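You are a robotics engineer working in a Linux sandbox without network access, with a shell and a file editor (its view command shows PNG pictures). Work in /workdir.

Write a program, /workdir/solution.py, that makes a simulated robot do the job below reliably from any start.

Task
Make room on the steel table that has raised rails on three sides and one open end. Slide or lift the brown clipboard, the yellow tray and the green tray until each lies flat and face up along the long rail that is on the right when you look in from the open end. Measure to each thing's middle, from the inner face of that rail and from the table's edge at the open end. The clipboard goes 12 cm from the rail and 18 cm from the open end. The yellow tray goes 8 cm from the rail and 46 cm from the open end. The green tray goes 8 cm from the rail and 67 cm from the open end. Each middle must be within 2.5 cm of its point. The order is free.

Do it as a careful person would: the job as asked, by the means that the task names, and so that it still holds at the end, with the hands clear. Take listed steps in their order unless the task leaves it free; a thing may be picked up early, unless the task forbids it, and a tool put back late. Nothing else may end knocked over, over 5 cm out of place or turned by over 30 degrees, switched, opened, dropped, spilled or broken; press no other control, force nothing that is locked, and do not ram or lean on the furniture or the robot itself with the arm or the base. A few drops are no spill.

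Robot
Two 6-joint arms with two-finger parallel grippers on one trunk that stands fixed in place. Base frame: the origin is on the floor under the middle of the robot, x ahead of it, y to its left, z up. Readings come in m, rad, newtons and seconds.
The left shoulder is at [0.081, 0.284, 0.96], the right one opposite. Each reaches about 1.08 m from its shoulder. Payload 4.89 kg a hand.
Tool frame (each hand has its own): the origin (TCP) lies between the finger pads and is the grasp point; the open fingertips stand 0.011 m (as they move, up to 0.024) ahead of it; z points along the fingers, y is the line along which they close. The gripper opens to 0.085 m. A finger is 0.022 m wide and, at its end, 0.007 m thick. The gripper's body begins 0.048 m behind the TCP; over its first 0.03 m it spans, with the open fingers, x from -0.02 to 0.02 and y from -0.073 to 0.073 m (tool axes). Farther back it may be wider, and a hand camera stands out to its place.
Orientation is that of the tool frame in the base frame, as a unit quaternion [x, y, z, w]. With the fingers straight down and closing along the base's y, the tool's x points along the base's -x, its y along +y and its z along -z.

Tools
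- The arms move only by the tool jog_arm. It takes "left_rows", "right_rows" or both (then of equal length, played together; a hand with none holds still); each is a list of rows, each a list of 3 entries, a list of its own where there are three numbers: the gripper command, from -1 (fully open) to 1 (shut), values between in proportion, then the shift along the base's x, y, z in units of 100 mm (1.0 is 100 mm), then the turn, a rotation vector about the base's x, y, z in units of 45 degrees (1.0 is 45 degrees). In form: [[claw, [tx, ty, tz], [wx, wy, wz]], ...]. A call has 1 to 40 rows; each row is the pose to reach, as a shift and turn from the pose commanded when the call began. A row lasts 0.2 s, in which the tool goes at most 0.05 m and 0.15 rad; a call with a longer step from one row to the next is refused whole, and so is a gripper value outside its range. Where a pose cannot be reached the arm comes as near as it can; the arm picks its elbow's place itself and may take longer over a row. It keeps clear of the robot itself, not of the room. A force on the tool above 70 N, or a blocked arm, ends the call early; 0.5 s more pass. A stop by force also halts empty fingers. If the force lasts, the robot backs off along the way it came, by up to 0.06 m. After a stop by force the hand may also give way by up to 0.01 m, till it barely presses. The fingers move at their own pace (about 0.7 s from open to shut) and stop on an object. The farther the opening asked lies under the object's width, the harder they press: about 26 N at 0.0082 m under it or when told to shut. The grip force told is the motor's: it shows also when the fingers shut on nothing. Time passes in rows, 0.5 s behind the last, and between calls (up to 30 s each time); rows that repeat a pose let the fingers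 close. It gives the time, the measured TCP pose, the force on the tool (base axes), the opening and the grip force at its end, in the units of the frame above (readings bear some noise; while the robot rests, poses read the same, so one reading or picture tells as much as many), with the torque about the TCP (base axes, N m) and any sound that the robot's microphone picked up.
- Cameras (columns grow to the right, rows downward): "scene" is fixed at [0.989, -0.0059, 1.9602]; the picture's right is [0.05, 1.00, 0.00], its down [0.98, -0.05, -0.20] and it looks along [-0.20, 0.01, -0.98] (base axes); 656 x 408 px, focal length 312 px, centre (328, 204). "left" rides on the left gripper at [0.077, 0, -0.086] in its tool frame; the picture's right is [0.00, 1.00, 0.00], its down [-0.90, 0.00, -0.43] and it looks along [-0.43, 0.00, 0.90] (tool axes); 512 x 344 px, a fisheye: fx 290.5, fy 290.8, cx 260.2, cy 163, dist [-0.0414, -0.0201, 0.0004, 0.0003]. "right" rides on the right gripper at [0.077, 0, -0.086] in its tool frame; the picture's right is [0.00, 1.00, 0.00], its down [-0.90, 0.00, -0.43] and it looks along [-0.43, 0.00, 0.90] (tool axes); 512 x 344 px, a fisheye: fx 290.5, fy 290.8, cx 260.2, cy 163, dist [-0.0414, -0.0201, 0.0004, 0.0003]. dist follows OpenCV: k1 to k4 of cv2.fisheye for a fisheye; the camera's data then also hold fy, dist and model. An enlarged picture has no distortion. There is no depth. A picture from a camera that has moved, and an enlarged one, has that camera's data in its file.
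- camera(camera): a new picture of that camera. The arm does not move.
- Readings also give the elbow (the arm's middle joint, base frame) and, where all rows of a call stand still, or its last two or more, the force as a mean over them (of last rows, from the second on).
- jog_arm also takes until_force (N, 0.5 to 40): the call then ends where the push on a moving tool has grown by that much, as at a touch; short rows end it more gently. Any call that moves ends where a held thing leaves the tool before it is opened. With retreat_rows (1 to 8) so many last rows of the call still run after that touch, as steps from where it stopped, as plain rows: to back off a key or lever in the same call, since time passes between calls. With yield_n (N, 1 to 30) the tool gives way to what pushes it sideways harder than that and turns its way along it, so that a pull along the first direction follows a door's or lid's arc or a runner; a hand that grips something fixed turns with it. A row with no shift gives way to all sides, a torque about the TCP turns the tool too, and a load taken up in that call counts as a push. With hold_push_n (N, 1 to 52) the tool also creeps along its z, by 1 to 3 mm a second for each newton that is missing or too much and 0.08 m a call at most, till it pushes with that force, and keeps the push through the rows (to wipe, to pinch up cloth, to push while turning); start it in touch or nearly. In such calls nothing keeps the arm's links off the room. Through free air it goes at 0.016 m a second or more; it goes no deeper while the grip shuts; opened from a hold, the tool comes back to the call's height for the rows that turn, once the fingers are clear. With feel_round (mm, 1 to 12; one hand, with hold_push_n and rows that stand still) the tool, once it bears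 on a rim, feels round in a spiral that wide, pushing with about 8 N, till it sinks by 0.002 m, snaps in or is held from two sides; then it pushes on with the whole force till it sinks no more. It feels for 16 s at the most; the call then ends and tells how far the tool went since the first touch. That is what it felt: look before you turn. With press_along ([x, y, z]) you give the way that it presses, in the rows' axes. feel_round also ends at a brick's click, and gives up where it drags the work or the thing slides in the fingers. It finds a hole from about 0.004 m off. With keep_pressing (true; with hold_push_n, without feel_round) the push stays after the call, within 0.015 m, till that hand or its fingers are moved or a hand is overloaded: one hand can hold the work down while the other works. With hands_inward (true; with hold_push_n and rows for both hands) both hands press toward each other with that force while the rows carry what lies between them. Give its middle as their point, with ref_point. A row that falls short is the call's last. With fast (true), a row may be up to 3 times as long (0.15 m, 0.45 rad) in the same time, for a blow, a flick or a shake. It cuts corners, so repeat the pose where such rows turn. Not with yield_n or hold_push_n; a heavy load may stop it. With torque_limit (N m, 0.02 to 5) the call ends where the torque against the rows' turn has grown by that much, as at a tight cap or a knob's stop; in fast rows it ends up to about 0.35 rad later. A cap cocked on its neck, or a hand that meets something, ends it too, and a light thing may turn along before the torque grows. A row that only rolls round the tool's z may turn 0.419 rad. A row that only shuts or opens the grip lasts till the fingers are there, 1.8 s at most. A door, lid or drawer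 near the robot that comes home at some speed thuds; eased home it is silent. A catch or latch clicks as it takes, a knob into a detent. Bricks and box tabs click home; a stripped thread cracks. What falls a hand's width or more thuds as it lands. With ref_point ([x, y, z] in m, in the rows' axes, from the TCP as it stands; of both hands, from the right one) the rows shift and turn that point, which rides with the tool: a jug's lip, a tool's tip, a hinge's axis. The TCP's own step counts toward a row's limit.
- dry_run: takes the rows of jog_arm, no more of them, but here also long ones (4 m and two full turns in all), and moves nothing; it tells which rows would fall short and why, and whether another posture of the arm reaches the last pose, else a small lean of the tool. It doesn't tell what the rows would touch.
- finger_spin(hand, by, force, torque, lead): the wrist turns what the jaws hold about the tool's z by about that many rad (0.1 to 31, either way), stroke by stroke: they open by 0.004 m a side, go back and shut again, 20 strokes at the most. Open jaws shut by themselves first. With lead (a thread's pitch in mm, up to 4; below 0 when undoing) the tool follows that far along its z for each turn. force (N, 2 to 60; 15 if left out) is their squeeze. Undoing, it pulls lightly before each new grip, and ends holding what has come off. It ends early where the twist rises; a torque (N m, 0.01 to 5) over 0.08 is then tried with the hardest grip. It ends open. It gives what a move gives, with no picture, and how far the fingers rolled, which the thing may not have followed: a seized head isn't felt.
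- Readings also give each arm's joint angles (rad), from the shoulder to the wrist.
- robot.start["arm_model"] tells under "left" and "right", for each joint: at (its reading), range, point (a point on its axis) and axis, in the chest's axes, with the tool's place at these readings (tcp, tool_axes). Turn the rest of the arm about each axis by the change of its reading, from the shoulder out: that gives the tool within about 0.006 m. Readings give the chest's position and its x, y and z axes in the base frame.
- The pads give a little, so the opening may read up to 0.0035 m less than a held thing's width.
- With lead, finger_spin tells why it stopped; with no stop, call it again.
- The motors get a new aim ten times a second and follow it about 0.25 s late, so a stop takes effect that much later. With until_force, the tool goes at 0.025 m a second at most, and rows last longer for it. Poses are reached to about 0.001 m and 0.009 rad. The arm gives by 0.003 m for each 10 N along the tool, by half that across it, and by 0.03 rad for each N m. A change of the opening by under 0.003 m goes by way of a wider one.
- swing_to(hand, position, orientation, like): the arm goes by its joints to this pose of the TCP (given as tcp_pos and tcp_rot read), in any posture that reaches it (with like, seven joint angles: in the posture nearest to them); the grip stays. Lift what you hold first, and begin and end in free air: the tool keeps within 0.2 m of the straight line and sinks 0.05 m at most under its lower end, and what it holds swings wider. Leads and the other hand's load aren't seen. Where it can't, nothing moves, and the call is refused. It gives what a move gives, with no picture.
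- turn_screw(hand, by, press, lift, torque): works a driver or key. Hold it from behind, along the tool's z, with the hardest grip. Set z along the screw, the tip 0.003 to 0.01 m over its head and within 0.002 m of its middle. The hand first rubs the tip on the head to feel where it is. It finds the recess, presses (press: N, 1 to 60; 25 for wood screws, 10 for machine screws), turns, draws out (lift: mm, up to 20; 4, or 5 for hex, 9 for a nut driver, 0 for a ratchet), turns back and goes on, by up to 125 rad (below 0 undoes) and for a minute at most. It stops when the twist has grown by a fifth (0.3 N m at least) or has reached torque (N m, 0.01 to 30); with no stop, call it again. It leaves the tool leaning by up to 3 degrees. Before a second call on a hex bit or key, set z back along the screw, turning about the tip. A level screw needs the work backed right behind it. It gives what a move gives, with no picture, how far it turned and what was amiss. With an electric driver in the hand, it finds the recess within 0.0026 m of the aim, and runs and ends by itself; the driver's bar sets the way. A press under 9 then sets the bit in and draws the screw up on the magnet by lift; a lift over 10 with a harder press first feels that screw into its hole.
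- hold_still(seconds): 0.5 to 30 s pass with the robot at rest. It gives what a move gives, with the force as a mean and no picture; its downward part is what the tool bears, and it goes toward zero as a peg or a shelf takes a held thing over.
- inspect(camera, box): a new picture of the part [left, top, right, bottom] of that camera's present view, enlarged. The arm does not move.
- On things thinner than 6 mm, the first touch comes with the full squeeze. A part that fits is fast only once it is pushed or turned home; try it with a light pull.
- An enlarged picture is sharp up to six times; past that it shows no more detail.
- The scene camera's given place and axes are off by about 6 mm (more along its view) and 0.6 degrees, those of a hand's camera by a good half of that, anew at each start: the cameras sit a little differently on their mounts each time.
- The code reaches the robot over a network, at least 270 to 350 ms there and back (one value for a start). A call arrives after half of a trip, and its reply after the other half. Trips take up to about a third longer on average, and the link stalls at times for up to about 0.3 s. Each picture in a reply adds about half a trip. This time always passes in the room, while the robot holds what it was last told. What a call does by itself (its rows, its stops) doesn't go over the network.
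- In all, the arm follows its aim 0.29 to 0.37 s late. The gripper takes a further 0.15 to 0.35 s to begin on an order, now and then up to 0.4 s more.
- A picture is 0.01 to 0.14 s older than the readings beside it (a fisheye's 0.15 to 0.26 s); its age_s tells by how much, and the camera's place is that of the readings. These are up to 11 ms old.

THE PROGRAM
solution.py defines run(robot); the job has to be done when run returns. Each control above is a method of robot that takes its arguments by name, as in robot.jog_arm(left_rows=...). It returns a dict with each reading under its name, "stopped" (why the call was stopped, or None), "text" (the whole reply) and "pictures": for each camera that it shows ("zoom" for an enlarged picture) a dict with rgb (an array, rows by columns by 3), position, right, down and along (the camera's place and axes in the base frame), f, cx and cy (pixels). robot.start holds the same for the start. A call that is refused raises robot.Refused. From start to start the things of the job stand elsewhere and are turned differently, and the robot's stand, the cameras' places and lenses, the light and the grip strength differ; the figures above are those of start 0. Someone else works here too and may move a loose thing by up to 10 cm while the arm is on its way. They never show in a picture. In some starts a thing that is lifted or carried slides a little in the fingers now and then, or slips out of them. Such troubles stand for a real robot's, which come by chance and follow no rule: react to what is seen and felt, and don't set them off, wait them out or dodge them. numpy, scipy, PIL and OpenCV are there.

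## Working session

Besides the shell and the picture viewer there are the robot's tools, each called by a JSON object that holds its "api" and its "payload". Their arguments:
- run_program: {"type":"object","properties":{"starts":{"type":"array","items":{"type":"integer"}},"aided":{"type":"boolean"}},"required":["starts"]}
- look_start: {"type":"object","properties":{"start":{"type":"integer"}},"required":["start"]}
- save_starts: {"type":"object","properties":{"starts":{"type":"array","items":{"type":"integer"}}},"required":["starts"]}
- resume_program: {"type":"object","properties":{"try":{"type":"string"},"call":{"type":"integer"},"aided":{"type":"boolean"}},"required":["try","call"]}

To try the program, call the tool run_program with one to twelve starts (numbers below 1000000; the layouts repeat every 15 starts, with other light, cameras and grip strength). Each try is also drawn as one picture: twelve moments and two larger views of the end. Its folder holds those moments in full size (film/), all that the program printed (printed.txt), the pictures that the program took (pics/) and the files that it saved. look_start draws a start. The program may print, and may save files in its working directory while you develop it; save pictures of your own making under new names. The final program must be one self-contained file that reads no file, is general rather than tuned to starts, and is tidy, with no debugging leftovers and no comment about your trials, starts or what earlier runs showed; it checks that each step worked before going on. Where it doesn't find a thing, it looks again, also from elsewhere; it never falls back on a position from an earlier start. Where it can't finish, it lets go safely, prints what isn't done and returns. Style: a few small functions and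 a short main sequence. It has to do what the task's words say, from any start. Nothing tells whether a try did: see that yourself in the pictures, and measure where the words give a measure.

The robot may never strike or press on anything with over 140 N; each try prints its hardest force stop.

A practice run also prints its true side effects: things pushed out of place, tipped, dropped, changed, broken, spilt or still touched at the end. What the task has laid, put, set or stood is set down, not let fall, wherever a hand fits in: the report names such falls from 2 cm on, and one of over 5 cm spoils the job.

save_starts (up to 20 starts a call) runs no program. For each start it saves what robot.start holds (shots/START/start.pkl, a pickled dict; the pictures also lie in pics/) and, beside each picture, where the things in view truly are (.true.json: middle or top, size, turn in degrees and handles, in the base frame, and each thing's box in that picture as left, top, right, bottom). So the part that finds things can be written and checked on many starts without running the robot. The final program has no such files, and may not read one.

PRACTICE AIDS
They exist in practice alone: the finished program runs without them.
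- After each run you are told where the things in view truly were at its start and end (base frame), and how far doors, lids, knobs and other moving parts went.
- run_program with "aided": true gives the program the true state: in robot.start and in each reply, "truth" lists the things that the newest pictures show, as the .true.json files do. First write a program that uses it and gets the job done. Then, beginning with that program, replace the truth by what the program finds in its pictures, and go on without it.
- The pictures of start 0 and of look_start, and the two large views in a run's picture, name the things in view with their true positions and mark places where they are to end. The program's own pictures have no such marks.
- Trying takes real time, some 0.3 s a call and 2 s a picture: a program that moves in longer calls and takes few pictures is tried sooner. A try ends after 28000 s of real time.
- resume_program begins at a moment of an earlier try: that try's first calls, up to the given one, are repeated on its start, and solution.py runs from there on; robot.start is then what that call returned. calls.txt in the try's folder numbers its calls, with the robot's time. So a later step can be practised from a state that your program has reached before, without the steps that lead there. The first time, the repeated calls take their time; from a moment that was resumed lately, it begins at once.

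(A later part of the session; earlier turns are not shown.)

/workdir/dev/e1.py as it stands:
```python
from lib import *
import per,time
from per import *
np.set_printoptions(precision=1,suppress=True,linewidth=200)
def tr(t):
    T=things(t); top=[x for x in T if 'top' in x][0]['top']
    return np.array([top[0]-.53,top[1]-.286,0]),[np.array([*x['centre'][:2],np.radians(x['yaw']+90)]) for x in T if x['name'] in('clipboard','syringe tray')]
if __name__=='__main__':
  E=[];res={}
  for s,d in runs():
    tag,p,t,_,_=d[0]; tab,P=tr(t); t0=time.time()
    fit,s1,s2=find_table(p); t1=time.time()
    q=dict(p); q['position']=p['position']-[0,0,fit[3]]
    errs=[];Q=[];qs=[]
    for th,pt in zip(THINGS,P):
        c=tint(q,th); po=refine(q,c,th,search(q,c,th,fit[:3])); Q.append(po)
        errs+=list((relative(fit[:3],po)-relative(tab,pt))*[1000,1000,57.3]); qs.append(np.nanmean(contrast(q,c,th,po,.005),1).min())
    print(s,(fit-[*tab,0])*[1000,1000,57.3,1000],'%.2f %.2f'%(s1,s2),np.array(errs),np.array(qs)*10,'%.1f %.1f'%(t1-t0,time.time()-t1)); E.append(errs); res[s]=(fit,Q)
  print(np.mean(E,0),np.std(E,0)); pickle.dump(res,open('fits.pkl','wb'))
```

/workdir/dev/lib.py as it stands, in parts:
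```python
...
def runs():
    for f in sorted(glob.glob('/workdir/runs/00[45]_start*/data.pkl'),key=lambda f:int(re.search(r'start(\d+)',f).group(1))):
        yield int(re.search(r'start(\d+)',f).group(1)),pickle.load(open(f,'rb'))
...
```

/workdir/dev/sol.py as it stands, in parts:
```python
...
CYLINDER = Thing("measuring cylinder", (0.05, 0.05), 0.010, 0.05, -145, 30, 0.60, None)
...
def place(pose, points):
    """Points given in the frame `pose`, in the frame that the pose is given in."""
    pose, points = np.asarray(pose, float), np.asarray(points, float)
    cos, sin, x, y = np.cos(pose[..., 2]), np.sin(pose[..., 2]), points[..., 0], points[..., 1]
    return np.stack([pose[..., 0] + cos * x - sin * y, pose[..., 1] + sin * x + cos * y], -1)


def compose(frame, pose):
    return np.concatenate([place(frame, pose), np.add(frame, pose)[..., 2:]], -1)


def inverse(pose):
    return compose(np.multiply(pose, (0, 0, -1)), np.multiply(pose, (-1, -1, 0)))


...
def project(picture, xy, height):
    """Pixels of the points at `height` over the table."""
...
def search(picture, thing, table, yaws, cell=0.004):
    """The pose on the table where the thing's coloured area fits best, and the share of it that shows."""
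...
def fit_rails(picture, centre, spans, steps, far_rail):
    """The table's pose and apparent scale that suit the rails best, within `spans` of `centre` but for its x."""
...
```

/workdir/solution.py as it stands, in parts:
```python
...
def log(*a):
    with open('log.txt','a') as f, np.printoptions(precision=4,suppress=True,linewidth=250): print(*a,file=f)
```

```bash
cd /workdir; ls runs/010_start0; cat runs/010_start0/log.txt | cut -c1-260; echo; head -40 runs/010_start2/log.txt | cut -c1-260
```

```text
calls.txt
film
film.png
log.txt
pics
printed.txt
solution.py
jog left 3.1 [0.4997 0.6407 1.1208] [-0.4  0.1 -0.4] 0.0851 0.1 None
jog right 6.5 [ 0.4998 -0.5206  1.1202] [-0.1  0.   0.7] 0.0851 0.1 None
rails [ 0.25   -0.144   0.0091  1.0006] 0.7536123450313609
outline clipboard None [0.5205 0.2337 0.009  0.9884] [0.9776 0.7888 0.9739 0.9745]
outline yellow tray None [0.7812 0.0697 0.0089 0.9867] [0.9964 0.9904 0.9935 0.99  ]
outline green tray None [1.0726 0.2007 0.0093 0.9876] [0.9976 0.993  0.9917 0.9952]
edge [-0.083 -0.04   0.068  0.071] [0.9151 0.9164 0.8401 0.7087]
rails [ 0.319  -0.1423  0.0103  0.9878] 0.7595246885924348
view scene [ 0.319  -0.1423  0.0103] 0.9878498992989578 [ 0.2079  0.3785 -0.0013] [ 0.4701  0.2098 -0.0014] [ 0.7664  0.3393 -0.001 ] [0.98  0.384 0.   ] 0.05232619121670723
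move clipboard left [0. 0. 0.] 0.0 38 [ 0.2079  0.3785 -0.0013] [ 0.18    0.275  -0.0013] [0.18  0.123 0.   ]
jog left 23.2 [0.5189 0.2311 0.9673] [ 0.5 -0.1 -0.7] 0.0703 0.0 None
outline clipboard fisheye [0.5044 0.2439 0.0005 1.0087] [0.4815 0.     0.8016 0.7472]
jog left 25.9 [0.5048 0.2446 0.9685] [ 0.2  0.2 -0.6] 0.0703 0.0 None
jog left 34.0 [0.5074 0.2462 0.8001] [0.5 0.5 1.9] 0.0703 0.3 stopped in row 19 (left hand): the force on the tool changed by as much as was asked; the commanded pose now lies on the row's line, as far along as the tool got
outline clipboard None [0.5206 0.2335 0.0085 0.9883] [0.9805 0.4383 0.8688 0.9716]
confirm [ 0.0001 -0.0002 -0.0005]
jog left 44.2 [ 0.4795 -0.0081  0.7993] [0.3 3.2 7.8] 0.072 3.7 None
jog left 45.6 [ 0.4797 -0.0092  0.8042] [ 0.9  0.3 -0.2] 0.0707 0.1 stopped in row 3 (left hand): the held thing left the tool; the commanded pose is now the measured one
jog left 50.4 [ 0.4784 -0.0109  0.9685] [ 0.   0.  -0.1] 0.0707 0.0 None
jog left 55.8 [0.5001 0.6423 1.1206] [-0.2  0.1  0.1] 0.0853 0.0 None
rails [ 0.25   -0.1434  0.0086  1.0001] 0.7611648492794438
outline clipboard None [ 0.4949 -0.0166  0.0083  0.9899] [0.979  0.7661 0.9757 0.8363]
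outline yellow tray None [0.7812 0.0698 0.0091 0.9867] [0.9963 0.9902 0.9948 0.9874]
outline green tray None [1.0725 0.2007 0.0089 0.9878] [0.997  0.9943 0.9899 0.9943]
edge [-0.083 -0.04   0.067] [0.9165 0.9159 0.8322]
rails [ 0.315  -0.1415  0.0079  0.9906] 0.7686950970887388
view scene [ 0.315  -0.1415  0.0079] 0.9906190024601451 [0.1826 0.1246 0.0004] [0.4723 0.2095 0.0012] [0.7674 0.3393 0.001 ] [0.976 0.408 0.   ] 0.05338659882545471
move yellow tray left [-0.055  0.069  0.   ] 0.0 38 [0.4723 0.2095 0.0012] [0.4661 0.1463 0.    ] [0.46  0.083 0.   ]
jog left 72.0 [0.727  0.1379 0.9679] [ 0.3 -0.8  0.3] 0.0302 0.1 None
outline yellow tray fisheye [0.7655 0.0753 0.0019 1.0037] [0.4942 0.9498 0.9635 0.9264]
jog left 74.9 [0.7087 0.1428 0.968 ] [ 1.1 -0.2 -0.3] 0.0302 0.1 None
jog left 82.7 [0.7079 0.1444 0.8074] [1.2 0.5 1.7] 0.0302 0.2 stopped in row 18 (left hand): the force on the tool changed by as much as was asked; the commanded pose now lies on the row's line, as far along as the tool got
jog left 84.3 [0.7079 0.1443 0.8095] [-0.7 -0.8  0.8] 0.0302 0.1 None
jog left 86.9 [0.7079 0.1444 0.8095] [0.2 0.1 0.8] 0.0029 20.9 None
outline yellow tray fisheye [0.768  0.0709 0.0159 1.0123] [0.     0.7881 0.3795 0.552 ]
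outline yellow tray None [0.7809 0.0668 0.0158 0.9869] [0.9985 0.6142 0.662  0.9928]
confirm [-0.0003 -0.003   0.0068]
jog left 98.2 [0.6945 0.0229 0.8093] [ 0.1 -0.1  0.4] 0.0029 21.3 None
jog left 100.9 [0.6946 0.0229 0.8093] [ 1.1 -0.1 -0.4] 0.03 0.0 None
jog left 105.6 [0.6953 0.0242 0.969 ] [-1.   0.3  0.2] 0.03 0.1 None
jog left 110.8 [0.501  0.638  1.1204] [-0.2  0.5 -0.8] 0.0848 0.0 None
rails [ 0.25   -0.1437  0.0087  1.0004] 0.7590445708152364
outline clipboard None [ 0.4949 -0.0167  0.0092  0.99  ] [0.9804 0.7664 0.9763 0.8376]
outline yellow tray None [ 0.7676 -0.0545 -0.0067  0.9859] [0.997  0.9878 0.9946 0.9942]
outline green tray None [1.0726 0.2007 0.0086 0.9876] [0.9976 0.9931 0.9907 0.9947]
edge [-0.083 -0.04   0.067] [0.9164 0.9167 0.8295]
rails [ 0.315  -0.1431  0.0092  0.9908] 0.7696259241626572
view scene [ 0.315  -0.1431  0.0092] 0.9908468516318447 [ 0.1827  0.1259 -0.    ] [ 0.4576  0.0852 -0.0159] [ 0.7677  0.3399 -0.0005] [0.972 0.384 0.   ] 0.05292840301990509
move green tray left [-0.055  0.069  0.   ] 0.5235987755982988 38 [ 0.7677  0.3399 -0.0005] [0.755 0.3   0.   ] [0.67  0.083 0.   ]
jog left 126.5 [0.9359 0.2699 0.9432] [ 0.  -0.2 -0.3] 0.0305 0.1 None
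outline green tray fisheye [1.0585 0.2054 0.0012 0.986 ] [0.5622 0.8976 0.948  0.8641]
jog left 129.3 [0.9235 0.2745 0.9471] [-0.4  0.9  0. ] 0.0305 0.0 None
jog left 137.1 [1.0034 0.2755 0.8099] [0.4 0.3 0.8] 0.0305 0.4 stopped in row 18 (left hand): the force on the tool changed by as much as was asked; the commanded pose now lies on the row's line, as far along as the tool got
jog left 138.8 [1.0015 0.2754 0.8115] [-0.3 -0.1  0.5] 0.0305 0.0 None
jog left 141.4 [1.0015 0.2754 0.8115] [-0.5  0.3  0.7] 0.0032 20.8 None
outline green tray fisheye [1.0592 0.2058 0.0011 0.9823] [0.     0.525  0.1667 0.7449]
outline green tray None [1.0725 0.2    0.0111 0.9885] [0.9966 0.554  0.7899 0.9932]
confirm [-0.     -0.0007  0.0025]
jog left 158.5 [0.9035 0.0175 0.8115] [-0.6  1.2  3.5] 0.0029 21.8 None
jog left 161.6 [0.9033 0.0173 0.8115] [-0.2  0.1  1.1] 0.03 0.0 None
jog left 166.2 [0.8265 0.0164 0.9462] [1.1 0.  0.1] 0.03 0.1 None
jog left 171.9 [0.4985 0.6417 1.1192] [ 0.1 -0.7  0.5] 0.0852 0.0 None
rails [ 0.25   -0.1436  0.0078  1.0007] 0.7517000695722695
outline clipboard None [ 0.4949 -0.0167  0.0092  0.9898] [0.9805 0.7634 0.9771 0.8056]
outline yellow tray None [ 0.7676 -0.0545 -0.0075  0.9859] [0.9967 0.9871 0.9945 0.9941]
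outline green tray None [ 0.9776 -0.0572  0.0135  0.9886] [0.998  0.9594 0.9933 0.8477]
edge [-0.083 -0.04   0.067  0.07 ] [0.9175 0.9162 0.8375 0.6594]
rails [ 0.318  -0.1424  0.0097  0.9886] 0.7580979639486216
view scene [ 0.318  -0.1424  0.0097] 0.9885928710964129 [ 0.1802  0.1254 -0.0005] [ 0.4557  0.0846 -0.0172] [0.668  0.0798 0.0038] [0.968 0.384 0.   ] 0.05265417695045471

jog left 3.2 [0.499  0.6407 1.1194] [0.1 0.1 0. ] 0.0852 0.0 None
jog right 6.6 [ 0.4996 -0.5193  1.1195] [ 0.3  0.2 -0.1] 0.0853 0.1 None
rails [ 0.25   -0.1894  0.0065  0.9948] 0.7984200493450313
outline clipboard None [0.3828 0.1583 0.008  0.9901] [0.9621 0.5666 0.9638 0.9693]
outline yellow tray None [0.7198 0.0822 0.0069 0.9858] [0.9911 0.9685 0.9856 0.9867]
outline green tray None [0.9079 0.3001 0.0054 0.9903] [0.9909 0.9789 0.9066 0.979 ]
edge [-0.096 -0.056 -0.051  0.008] [0.9092 0.5801 0.8856 0.8159]
rails [ 0.256  -0.1889  0.0068  0.9917] 0.8129477075923237
view scene [ 0.256  -0.1889  0.0068] 0.9916571874065083 [0.1302 0.3493 0.0011] [0.4696 0.2702 0.    ] [ 0.6607  0.4886 -0.0014] [0.952 0.492 0.   ] 0.04278310388326645
move clipboard left [0. 0. 0.] 0.0 38 [0.1302 0.3493 0.0011] [0.1551 0.2362 0.    ] [0.18  0.123 0.   ]
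jog left 23.3 [0.3843 0.1582 0.9676] [-0.8 -0.2  0.2] 0.0705 0.0 None
outline clipboard fisheye [0.3793 0.1677 0.0009 0.9942] [0.4443 0.     0.7764 0.7528]
jog left 25.9 [0.3794 0.1688 0.9676] [-0.2 -0.6 -0.7] 0.0705 0.0 None
jog left 33.9 [0.3798 0.1674 0.8001] [0.1 0.  1.4] 0.0705 0.2 stopped in row 19 (left hand): the force on the tool changed by as much as was asked; the commanded pose now lies on the row's line, as far along as the tool got
outline clipboard None [0.4625 0.117  0.0147 0.9908] [0.9611 0.369  0.7928 0.9719]
confirm [ 0.0798 -0.0413  0.0068]
jog left 39.8 [0.3781 0.1673 0.9677] [-0.1 -0.5  1.3] 0.0705 0.0 None
jog left 44.1 [0.5007 0.6401 1.123 ] [ 0.6 -0.8  0.2] 0.0851 0.1 None
rails [ 0.25   -0.1892  0.0065  0.9946] 0.7969162566937619
outline clipboard None [0.4624 0.117  0.0163 0.9913] [0.9466 0.6484 0.9478 0.9628]
outline yellow tray None [0.7197 0.0822 0.0064 0.9865] [0.9931 0.963  0.9878 0.9875]
outline green tray None [0.908  0.2999 0.0077 0.9894] [0.9848 0.972  0.9464 0.9721]
edge [-0.096 -0.056 -0.051  0.006] [0.9097 0.5626 0.8895 0.8513]
rails [ 0.254  -0.1894  0.007   0.9934] 0.814108790974567
view scene [ 0.254  -0.1894  0.007 ] 0.9933835509980607 [0.2119 0.307  0.0092] [ 0.4707  0.2701 -0.0007] [0.6618 0.488  0.0006] [0.952 0.496 0.   ] 0.04284227639436722
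move clipboard left [0. 0. 0.] 0.0 38 [0.2119 0.307  0.0092] [0.18  0.225 0.   ] [0.18  0.123 0.   ]
jog left 61.0 [0.4583 0.1143 0.9641] [0.3 0.2 0. ] 0.0705 0.0 None
outline clipboard fisheye [0.4603 0.1256 0.0118 0.9924] [0.4508 0.     0.7937 0.7555]
jog left 63.7 [0.4607 0.1269 0.9689] [-0.3 -0.1  0.7] 0.0705 0.2 None
jog left 71.8 [0.4646 0.1262 0.8001] [ 0.1 -0.2  1.7] 0.0705 0.3 stopped in row 19 (left hand): the force on the tool changed by as much as was asked; the commanded pose now lies on the row's line, as far along as the tool got
outline clipboard None [0.4625 0.117  0.0159 0.9904] [0.9495 0.3361 0.9452 0.9651]
confirm [ 0.0001  0.     -0.0004]
jog left 81.8 [ 0.4338 -0.0569  0.7998] [0.4 1.9 7.2] 0.0713 3.3 None
jog left 83.2 [ 0.434  -0.0577  0.803 ] [-0.9 -0.3 -0.1] 0.0703 0.0 stopped in row 3 (left hand): the held thing left the tool; the commanded pose is now the measured one
jog left 88.0 [ 0.4335 -0.0562  0.9683] [-0.6  0.3 -0.2] 0.0703 0.1 None
jog left 93.6 [0.498  0.6406 1.1214] [0.2 0.5 0.3] 0.085 0.0 None
rails [ 0.25   -0.1906  0.0075  0.9951] 0.8077722689129379
outline clipboard None [ 0.4332 -0.0641  0.0155  0.9924] [0.9638 0.6068 0.9601 0.9596]
outline yellow tray None [0.7198 0.0821 0.0063 0.9855] [0.9914 0.97   0.9836 0.9866]
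outline green tray None [0.908  0.3    0.0052 0.9901] [0.9913 0.9755 0.9094 0.9766]
```

View /workdir/runs/010_start2/film.png

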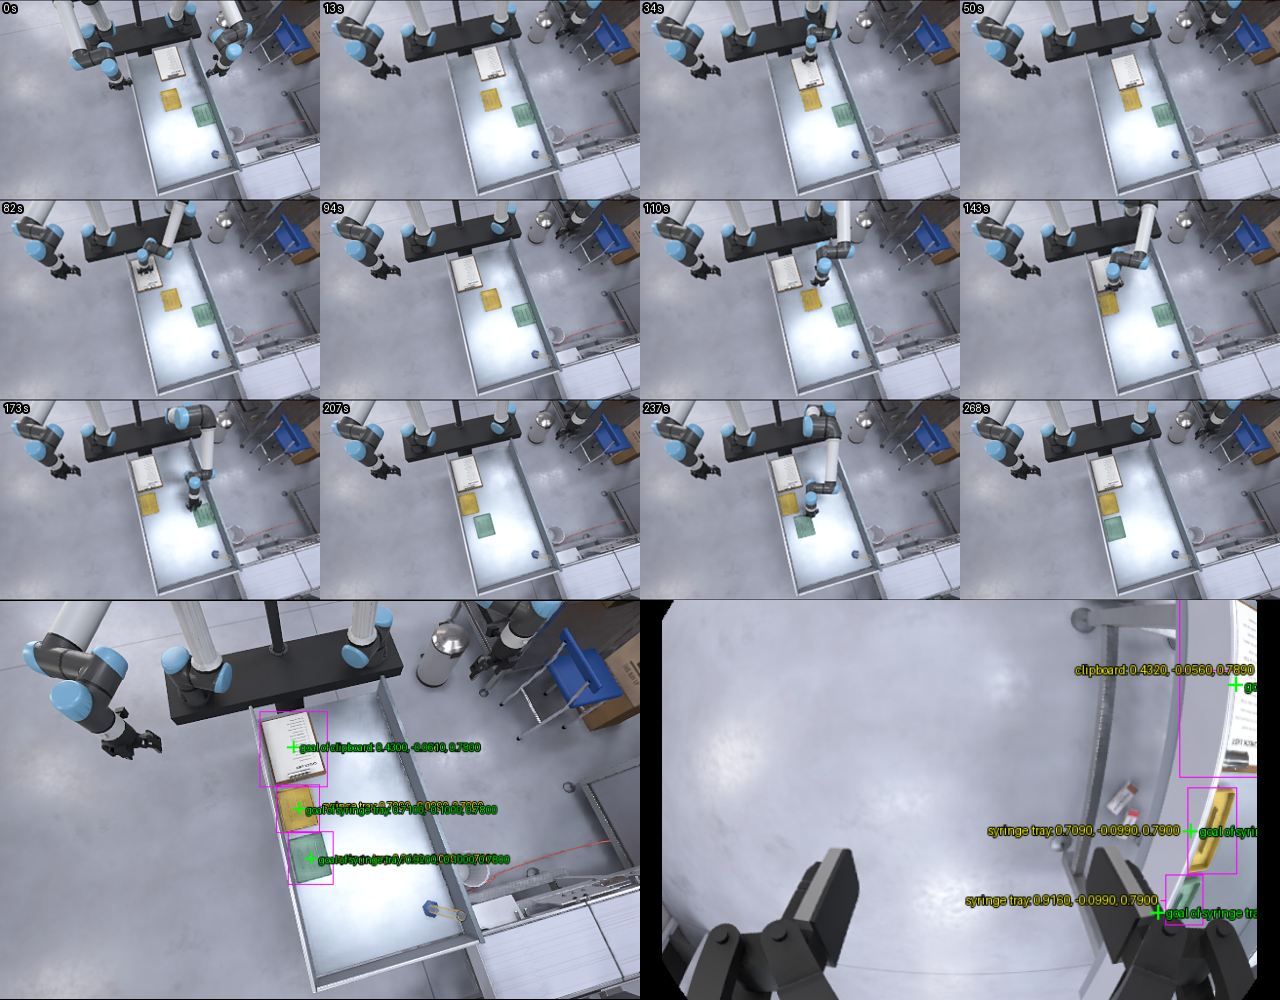

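```bash
cd /workdir/dev; cat > t3.py <<'E'
import sol,numpy as np
from sol import *
from lib import runs,things,load
from e1 import tr
sol.log=lambda *a:None
np.set_printoptions(precision=3,suppress=True)
ims=[]
for s,d in runs():
    tag,p,t,_,_=d[0]; tab,P=tr(t)
    table,scale=fit_rails(p,(*tab,1),(0.04,0.024,0.03),(0.004,0.008,0.015),False)
    out=[]
    for C in (CYLINDER,CYLINDER._replace(half=(.03,.03),hue=-140,hue_span=35,chroma=.6),CYLINDER._replace(half=(.03,.03),hue=-135,hue_span=35,chroma=.4)):
        foot,share=search(p,C,table,[0]); out+=[compose(inverse(table),foot)[:2],round(share,2)]
        # second best: blank the foot
        q=dict(p,rgb=p['rgb'].copy()); px=project(p,foot[None,:2],0)[0].astype(int); q['rgb'][max(px[1]-14,0):px[1]+14,px[0]-14:px[0]+14]=160
        out+=[round(search(q,C,table,[0])[1],2)]
    c=p['rgb'][px[1]-6:px[1]+7,px[0]-6:px[0]+7].reshape(-1,3).astype(float); l=np.log(c+8); col=l[:,:2]-l[:,1:]; k=np.argsort(-np.linalg.norm(col,axis=1))[:40]; m=col[k].mean(0)
    print(s,*out,c[k].mean(0).round(),round(np.degrees(np.arctan2(*m))),round(np.linalg.norm(m),2))
    ims.append(cv2.resize(np.pad(p['rgb'],((40,40),(40,40),(0,0)))[px[1]+10:px[1]+70,px[0]+10:px[0]+70],None,fx=3,fy=3))
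cv2.imwrite('../pics/z.png',np.vstack([np.hstack(ims[i:i+6]) for i in range(0,24,6)])[...,::-1])
E
python3 t3.py
```

```text
1 [-0.012  0.468] 0.0 0.0 [-0.1  0. ] 0.0 0.0 [-0.1  0. ] 0.0 0.0 [ 80.  85. 104.] -159 0.3
2 [0.972 0.496] 0.04 0.0 [0.968 0.476] 0.12 0.0 [0.968 0.476] 0.24 0.0 [ 67.  83. 123.] -153 0.42
3 [0.956 0.424] 0.08 0.02 [0.972 0.44 ] 0.21 0.0 [0.972 0.44 ] 0.43 0.0 [ 66.  88. 134.] -145 0.47
4 [0.976 0.424] 0.06 0.0 [0.992 0.44 ] 0.17 0.08 [-0.1   0.56] 0.35 0.35 [ 86. 127. 154.] -117 0.43
5 [0.976 0.424] 0.06 0.0 [0.992 0.436] 0.16 0.0 [0.992 0.436] 0.34 0.0 [ 68.  96. 153.] -145 0.53
6 [0.964 0.476] 0.05 0.0 [0.98  0.484] 0.15 0.0 [0.98  0.484] 0.3 0.0 [ 74.  97. 145.] -147 0.45
7 [1.008 0.408] 0.02 0.0 [1.    0.428] 0.06 0.02 [1.    0.432] 0.13 0.06 [127. 121. 115.] -1 0.04
8 [0.996 0.528] 0.08 0.0 [0.996 0.536] 0.23 0.04 [0.996 0.536] 0.46 0.27 [ 51.  69. 109.] -147 0.51
9 [0.976 0.424] 0.08 0.0 [0.992 0.44 ] 0.21 0.03 [0.992 0.44 ] 0.44 0.2 [ 68.  97. 160.] -146 0.56
10 [0.996 0.46 ] 0.09 0.0 [0.996 0.464] 0.25 0.08 [0.996 0.464] 0.49 0.26 [ 66.  90. 140.] -146 0.5
11 [0.992 0.42 ] 0.05 0.0 [1.008 0.44 ] 0.13 0.0 [1.008 0.44 ] 0.28 0.0 [44. 58. 91.] -149 0.47
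12 [0.992 0.384] 0.07 0.01 [0.98  0.396] 0.19 0.05 [0.984 0.396] 0.39 0.21 [ 71.  91. 131.] -147 0.41
13 [1.036 0.46 ] 0.05 0.0 [1.052 0.476] 0.13 0.0 [1.052 0.476] 0.27 0.0 [ 62.  83. 129.] -147 0.49
14 [1.016 0.476] 0.06 0.0 [1.02  0.476] 0.16 0.05 [1.02  0.476] 0.33 0.27 [ 62.  86. 136.] -145 0.52
15 [0.996 0.404] 0.07 0.0 [0.992 0.404] 0.2 0.0 [0.992 0.404] 0.42 0.0 [ 67.  92. 147.] -145 0.52
17 [0.972 0.444] 0.03 0.0 [0.96 0.48] 0.09 0.04 [-0.096  0.56 ] 0.27 0.16 [123. 169. 198.] -116 0.34
19 [0.996 0.424] 0.09 0.0 [1.012 0.44 ] 0.25 0.04 [1.012 0.44 ] 0.48 0.26 [ 61.  82. 129.] -148 0.49
20 [0.968 0.432] 0.09 0.0 [0.984 0.44 ] 0.25 0.0 [0.984 0.44 ] 0.48 0.0 [ 56.  82. 133.] -143 0.56
21 [0.952 0.464] 0.06 0.0 [0.964 0.48 ] 0.17 0.0 [0.964 0.48 ] 0.35 0.0 [ 61.  82. 124.] -145 0.47
24 [1.004 0.452] 0.05 0.0 [1.016 0.448] 0.13 0.04 [1.016 0.448] 0.28 0.28 [ 64.  88. 135.] -145 0.49
25 [0.98  0.452] 0.06 0.0 [0.996 0.464] 0.15 0.09 [-0.1    0.528] 0.33 0.3 [ 78. 112. 142.] -125 0.4
27 [0.972 0.38 ] 0.07 0.0 [0.988 0.4  ] 0.19 0.02 [0.988 0.4  ] 0.4 0.09 [ 70.  93. 145.] -149 0.49
28 [-0.1 -0. ] 0.0 0.0 [-0.1 -0. ] 0.0 0.0 [-0.1 -0. ] 0.0 0.0 [134. 131. 134.] 133 0.03
29 [1.032 0.464] 0.06 0.0 [1.048 0.48 ] 0.17 0.03 [1.048 0.48 ] 0.35 0.16 [ 53.  74. 119.] -145 0.54
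```

View /workdir/pics/z.png

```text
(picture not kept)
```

```bash
cd /workdir/dev; cat > t3.py <<'E'
import sol,numpy as np
from sol import *
from lib import runs,things,load
from e1 import tr
sol.log=lambda *a:None
np.set_printoptions(precision=3,suppress=True)
for s,d in runs():
    tag,p,t,_,_=d[0]; tab,P=tr(t)
    table,scale=fit_rails(p,(*tab,1),(0.04,0.024,0.03),(0.004,0.008,0.015),False)
    out=[]
    for C in (CYLINDER._replace(half=(.03,.03),hue=-152,hue_span=24,chroma=.35),CYLINDER._replace(half=(.03,.03),hue=-152,hue_span=24,chroma=.28)):
        foot,share=search(p,C,table,[0]); out+=[compose(inverse(table),foot)[:2],round(share,2)]
        q=dict(p,rgb=p['rgb'].copy()); px=project(p,foot[None,:2],0)[0].astype(int); q['rgb'][max(px[1]-14,0):px[1]+14,px[0]-14:px[0]+14]=160
        f2,s2=search(q,C,table,[0]); out+=[compose(inverse(table),f2)[:2],round(s2,2),'|']
    print(s,*out,project(p,place(table,[(1.0,.44)]),0)[0].round())
E
python3 t3.py
```

```text
1 [0.76  0.548] 0.0 [-0.1  0. ] 0.0 | [0.552 0.564] 0.0 [0.764 0.548] 0.0 | [281. 448.]
2 [0.968 0.476] 0.3 [-0.1 -0. ] 0.0 | [0.968 0.476] 0.37 [0.888 0.544] 0.0 | [435. 327.]
3 [0.972 0.44 ] 0.5 [0.98  0.416] 0.0 | [0.972 0.44 ] 0.61 [0.98  0.464] 0.0 | [572. 157.]
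4 [0.992 0.44 ] 0.4 [-0.1  0. ] 0.0 | [0.992 0.44 ] 0.49 [1.08 0.56] 0.0 | [515. 251.]
5 [0.992 0.436] 0.41 [0.828 0.54 ] 0.0 | [0.992 0.436] 0.5 [0.876 0.568] 0.0 | [486. 287.]
6 [0.98  0.484] 0.37 [-0.1  0. ] 0.0 | [0.98  0.484] 0.45 [-0.1  0. ] 0.0 | [468. 298.]
7 [1.    0.428] 0.17 [-0.1  0. ] 0.0 | [1.    0.428] 0.23 [-0.1  0. ] 0.0 | [375. 373.]
8 [0.996 0.536] 0.54 [0.944 0.564] 0.0 | [0.996 0.536] 0.64 [0.944 0.564] 0.01 | [445.  46.]
9 [0.992 0.44 ] 0.53 [-0.1  0. ] 0.0 | [0.992 0.44 ] 0.65 [-0.036  0.5  ] 0.0 | [389.  22.]
10 [0.996 0.464] 0.56 [-0.056  0.532] 0.0 | [0.996 0.464] 0.67 [0.516 0.544] 0.0 | [ 39. 261.]
11 [1.008 0.44 ] 0.35 [-0.1  0. ] 0.0 | [1.008 0.44 ] 0.45 [0.852 0.548] 0.0 | [424. 356.]
12 [0.984 0.396] 0.46 [-0.1  0. ] 0.0 | [0.984 0.396] 0.57 [-0.1  0. ] 0.0 | [ 38. 272.]
13 [1.052 0.476] 0.33 [-0.1  0. ] 0.0 | [1.052 0.476] 0.41 [1.052 0.56 ] 0.0 | [445. 345.]
14 [1.02  0.476] 0.38 [0.78 0.54] 0.0 | [1.02  0.476] 0.47 [0.796 0.54 ] 0.0 | [212. 383.]
15 [0.992 0.404] 0.5 [-0.1   0.42] 0.0 | [0.992 0.404] 0.62 [0.248 0.568] 0.0 | [136. 151.]
17 [0.964 0.46 ] 0.19 [-0.1  0. ] 0.0 | [0.964 0.464] 0.22 [-0.1  0. ] 0.0 | [476.   5.]
19 [1.012 0.44 ] 0.56 [-0.1  0. ] 0.0 | [1.012 0.44 ] 0.67 [0.588 0.544] 0.0 | [173. 101.]
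20 [0.984 0.436] 0.54 [-0.1  0. ] 0.0 | [0.984 0.436] 0.62 [0.804 0.544] 0.0 | [544. 233.]
21 [0.964 0.48 ] 0.42 [-0.1  0. ] 0.0 | [0.964 0.48 ] 0.51 [-0.1  0. ] 0.0 | [440. 323.]
24 [1.016 0.448] 0.35 [-0.1  0. ] 0.0 | [1.016 0.448] 0.43 [0.624 0.56 ] 0.0 | [393. 355.]
25 [0.996 0.46 ] 0.34 [-0.1  0. ] 0.0 | [0.996 0.46 ] 0.4 [0.748 0.544] 0.0 | [380. 362.]
27 [0.988 0.4  ] 0.47 [-0.1 -0. ] 0.0 | [0.988 0.4  ] 0.58 [0.808 0.54 ] 0.0 | [552. 239.]
28 [-0.1 -0. ] 0.0 [-0.1 -0. ] 0.0 | [-0.1 -0. ] 0.0 [-0.1 -0. ] 0.0 | [116. 462.]
29 [1.048 0.48 ] 0.41 [-0.052  0.448] 0.0 | [1.048 0.48 ] 0.5 [-0.052  0.464] 0.0 | [252.  64.]
```

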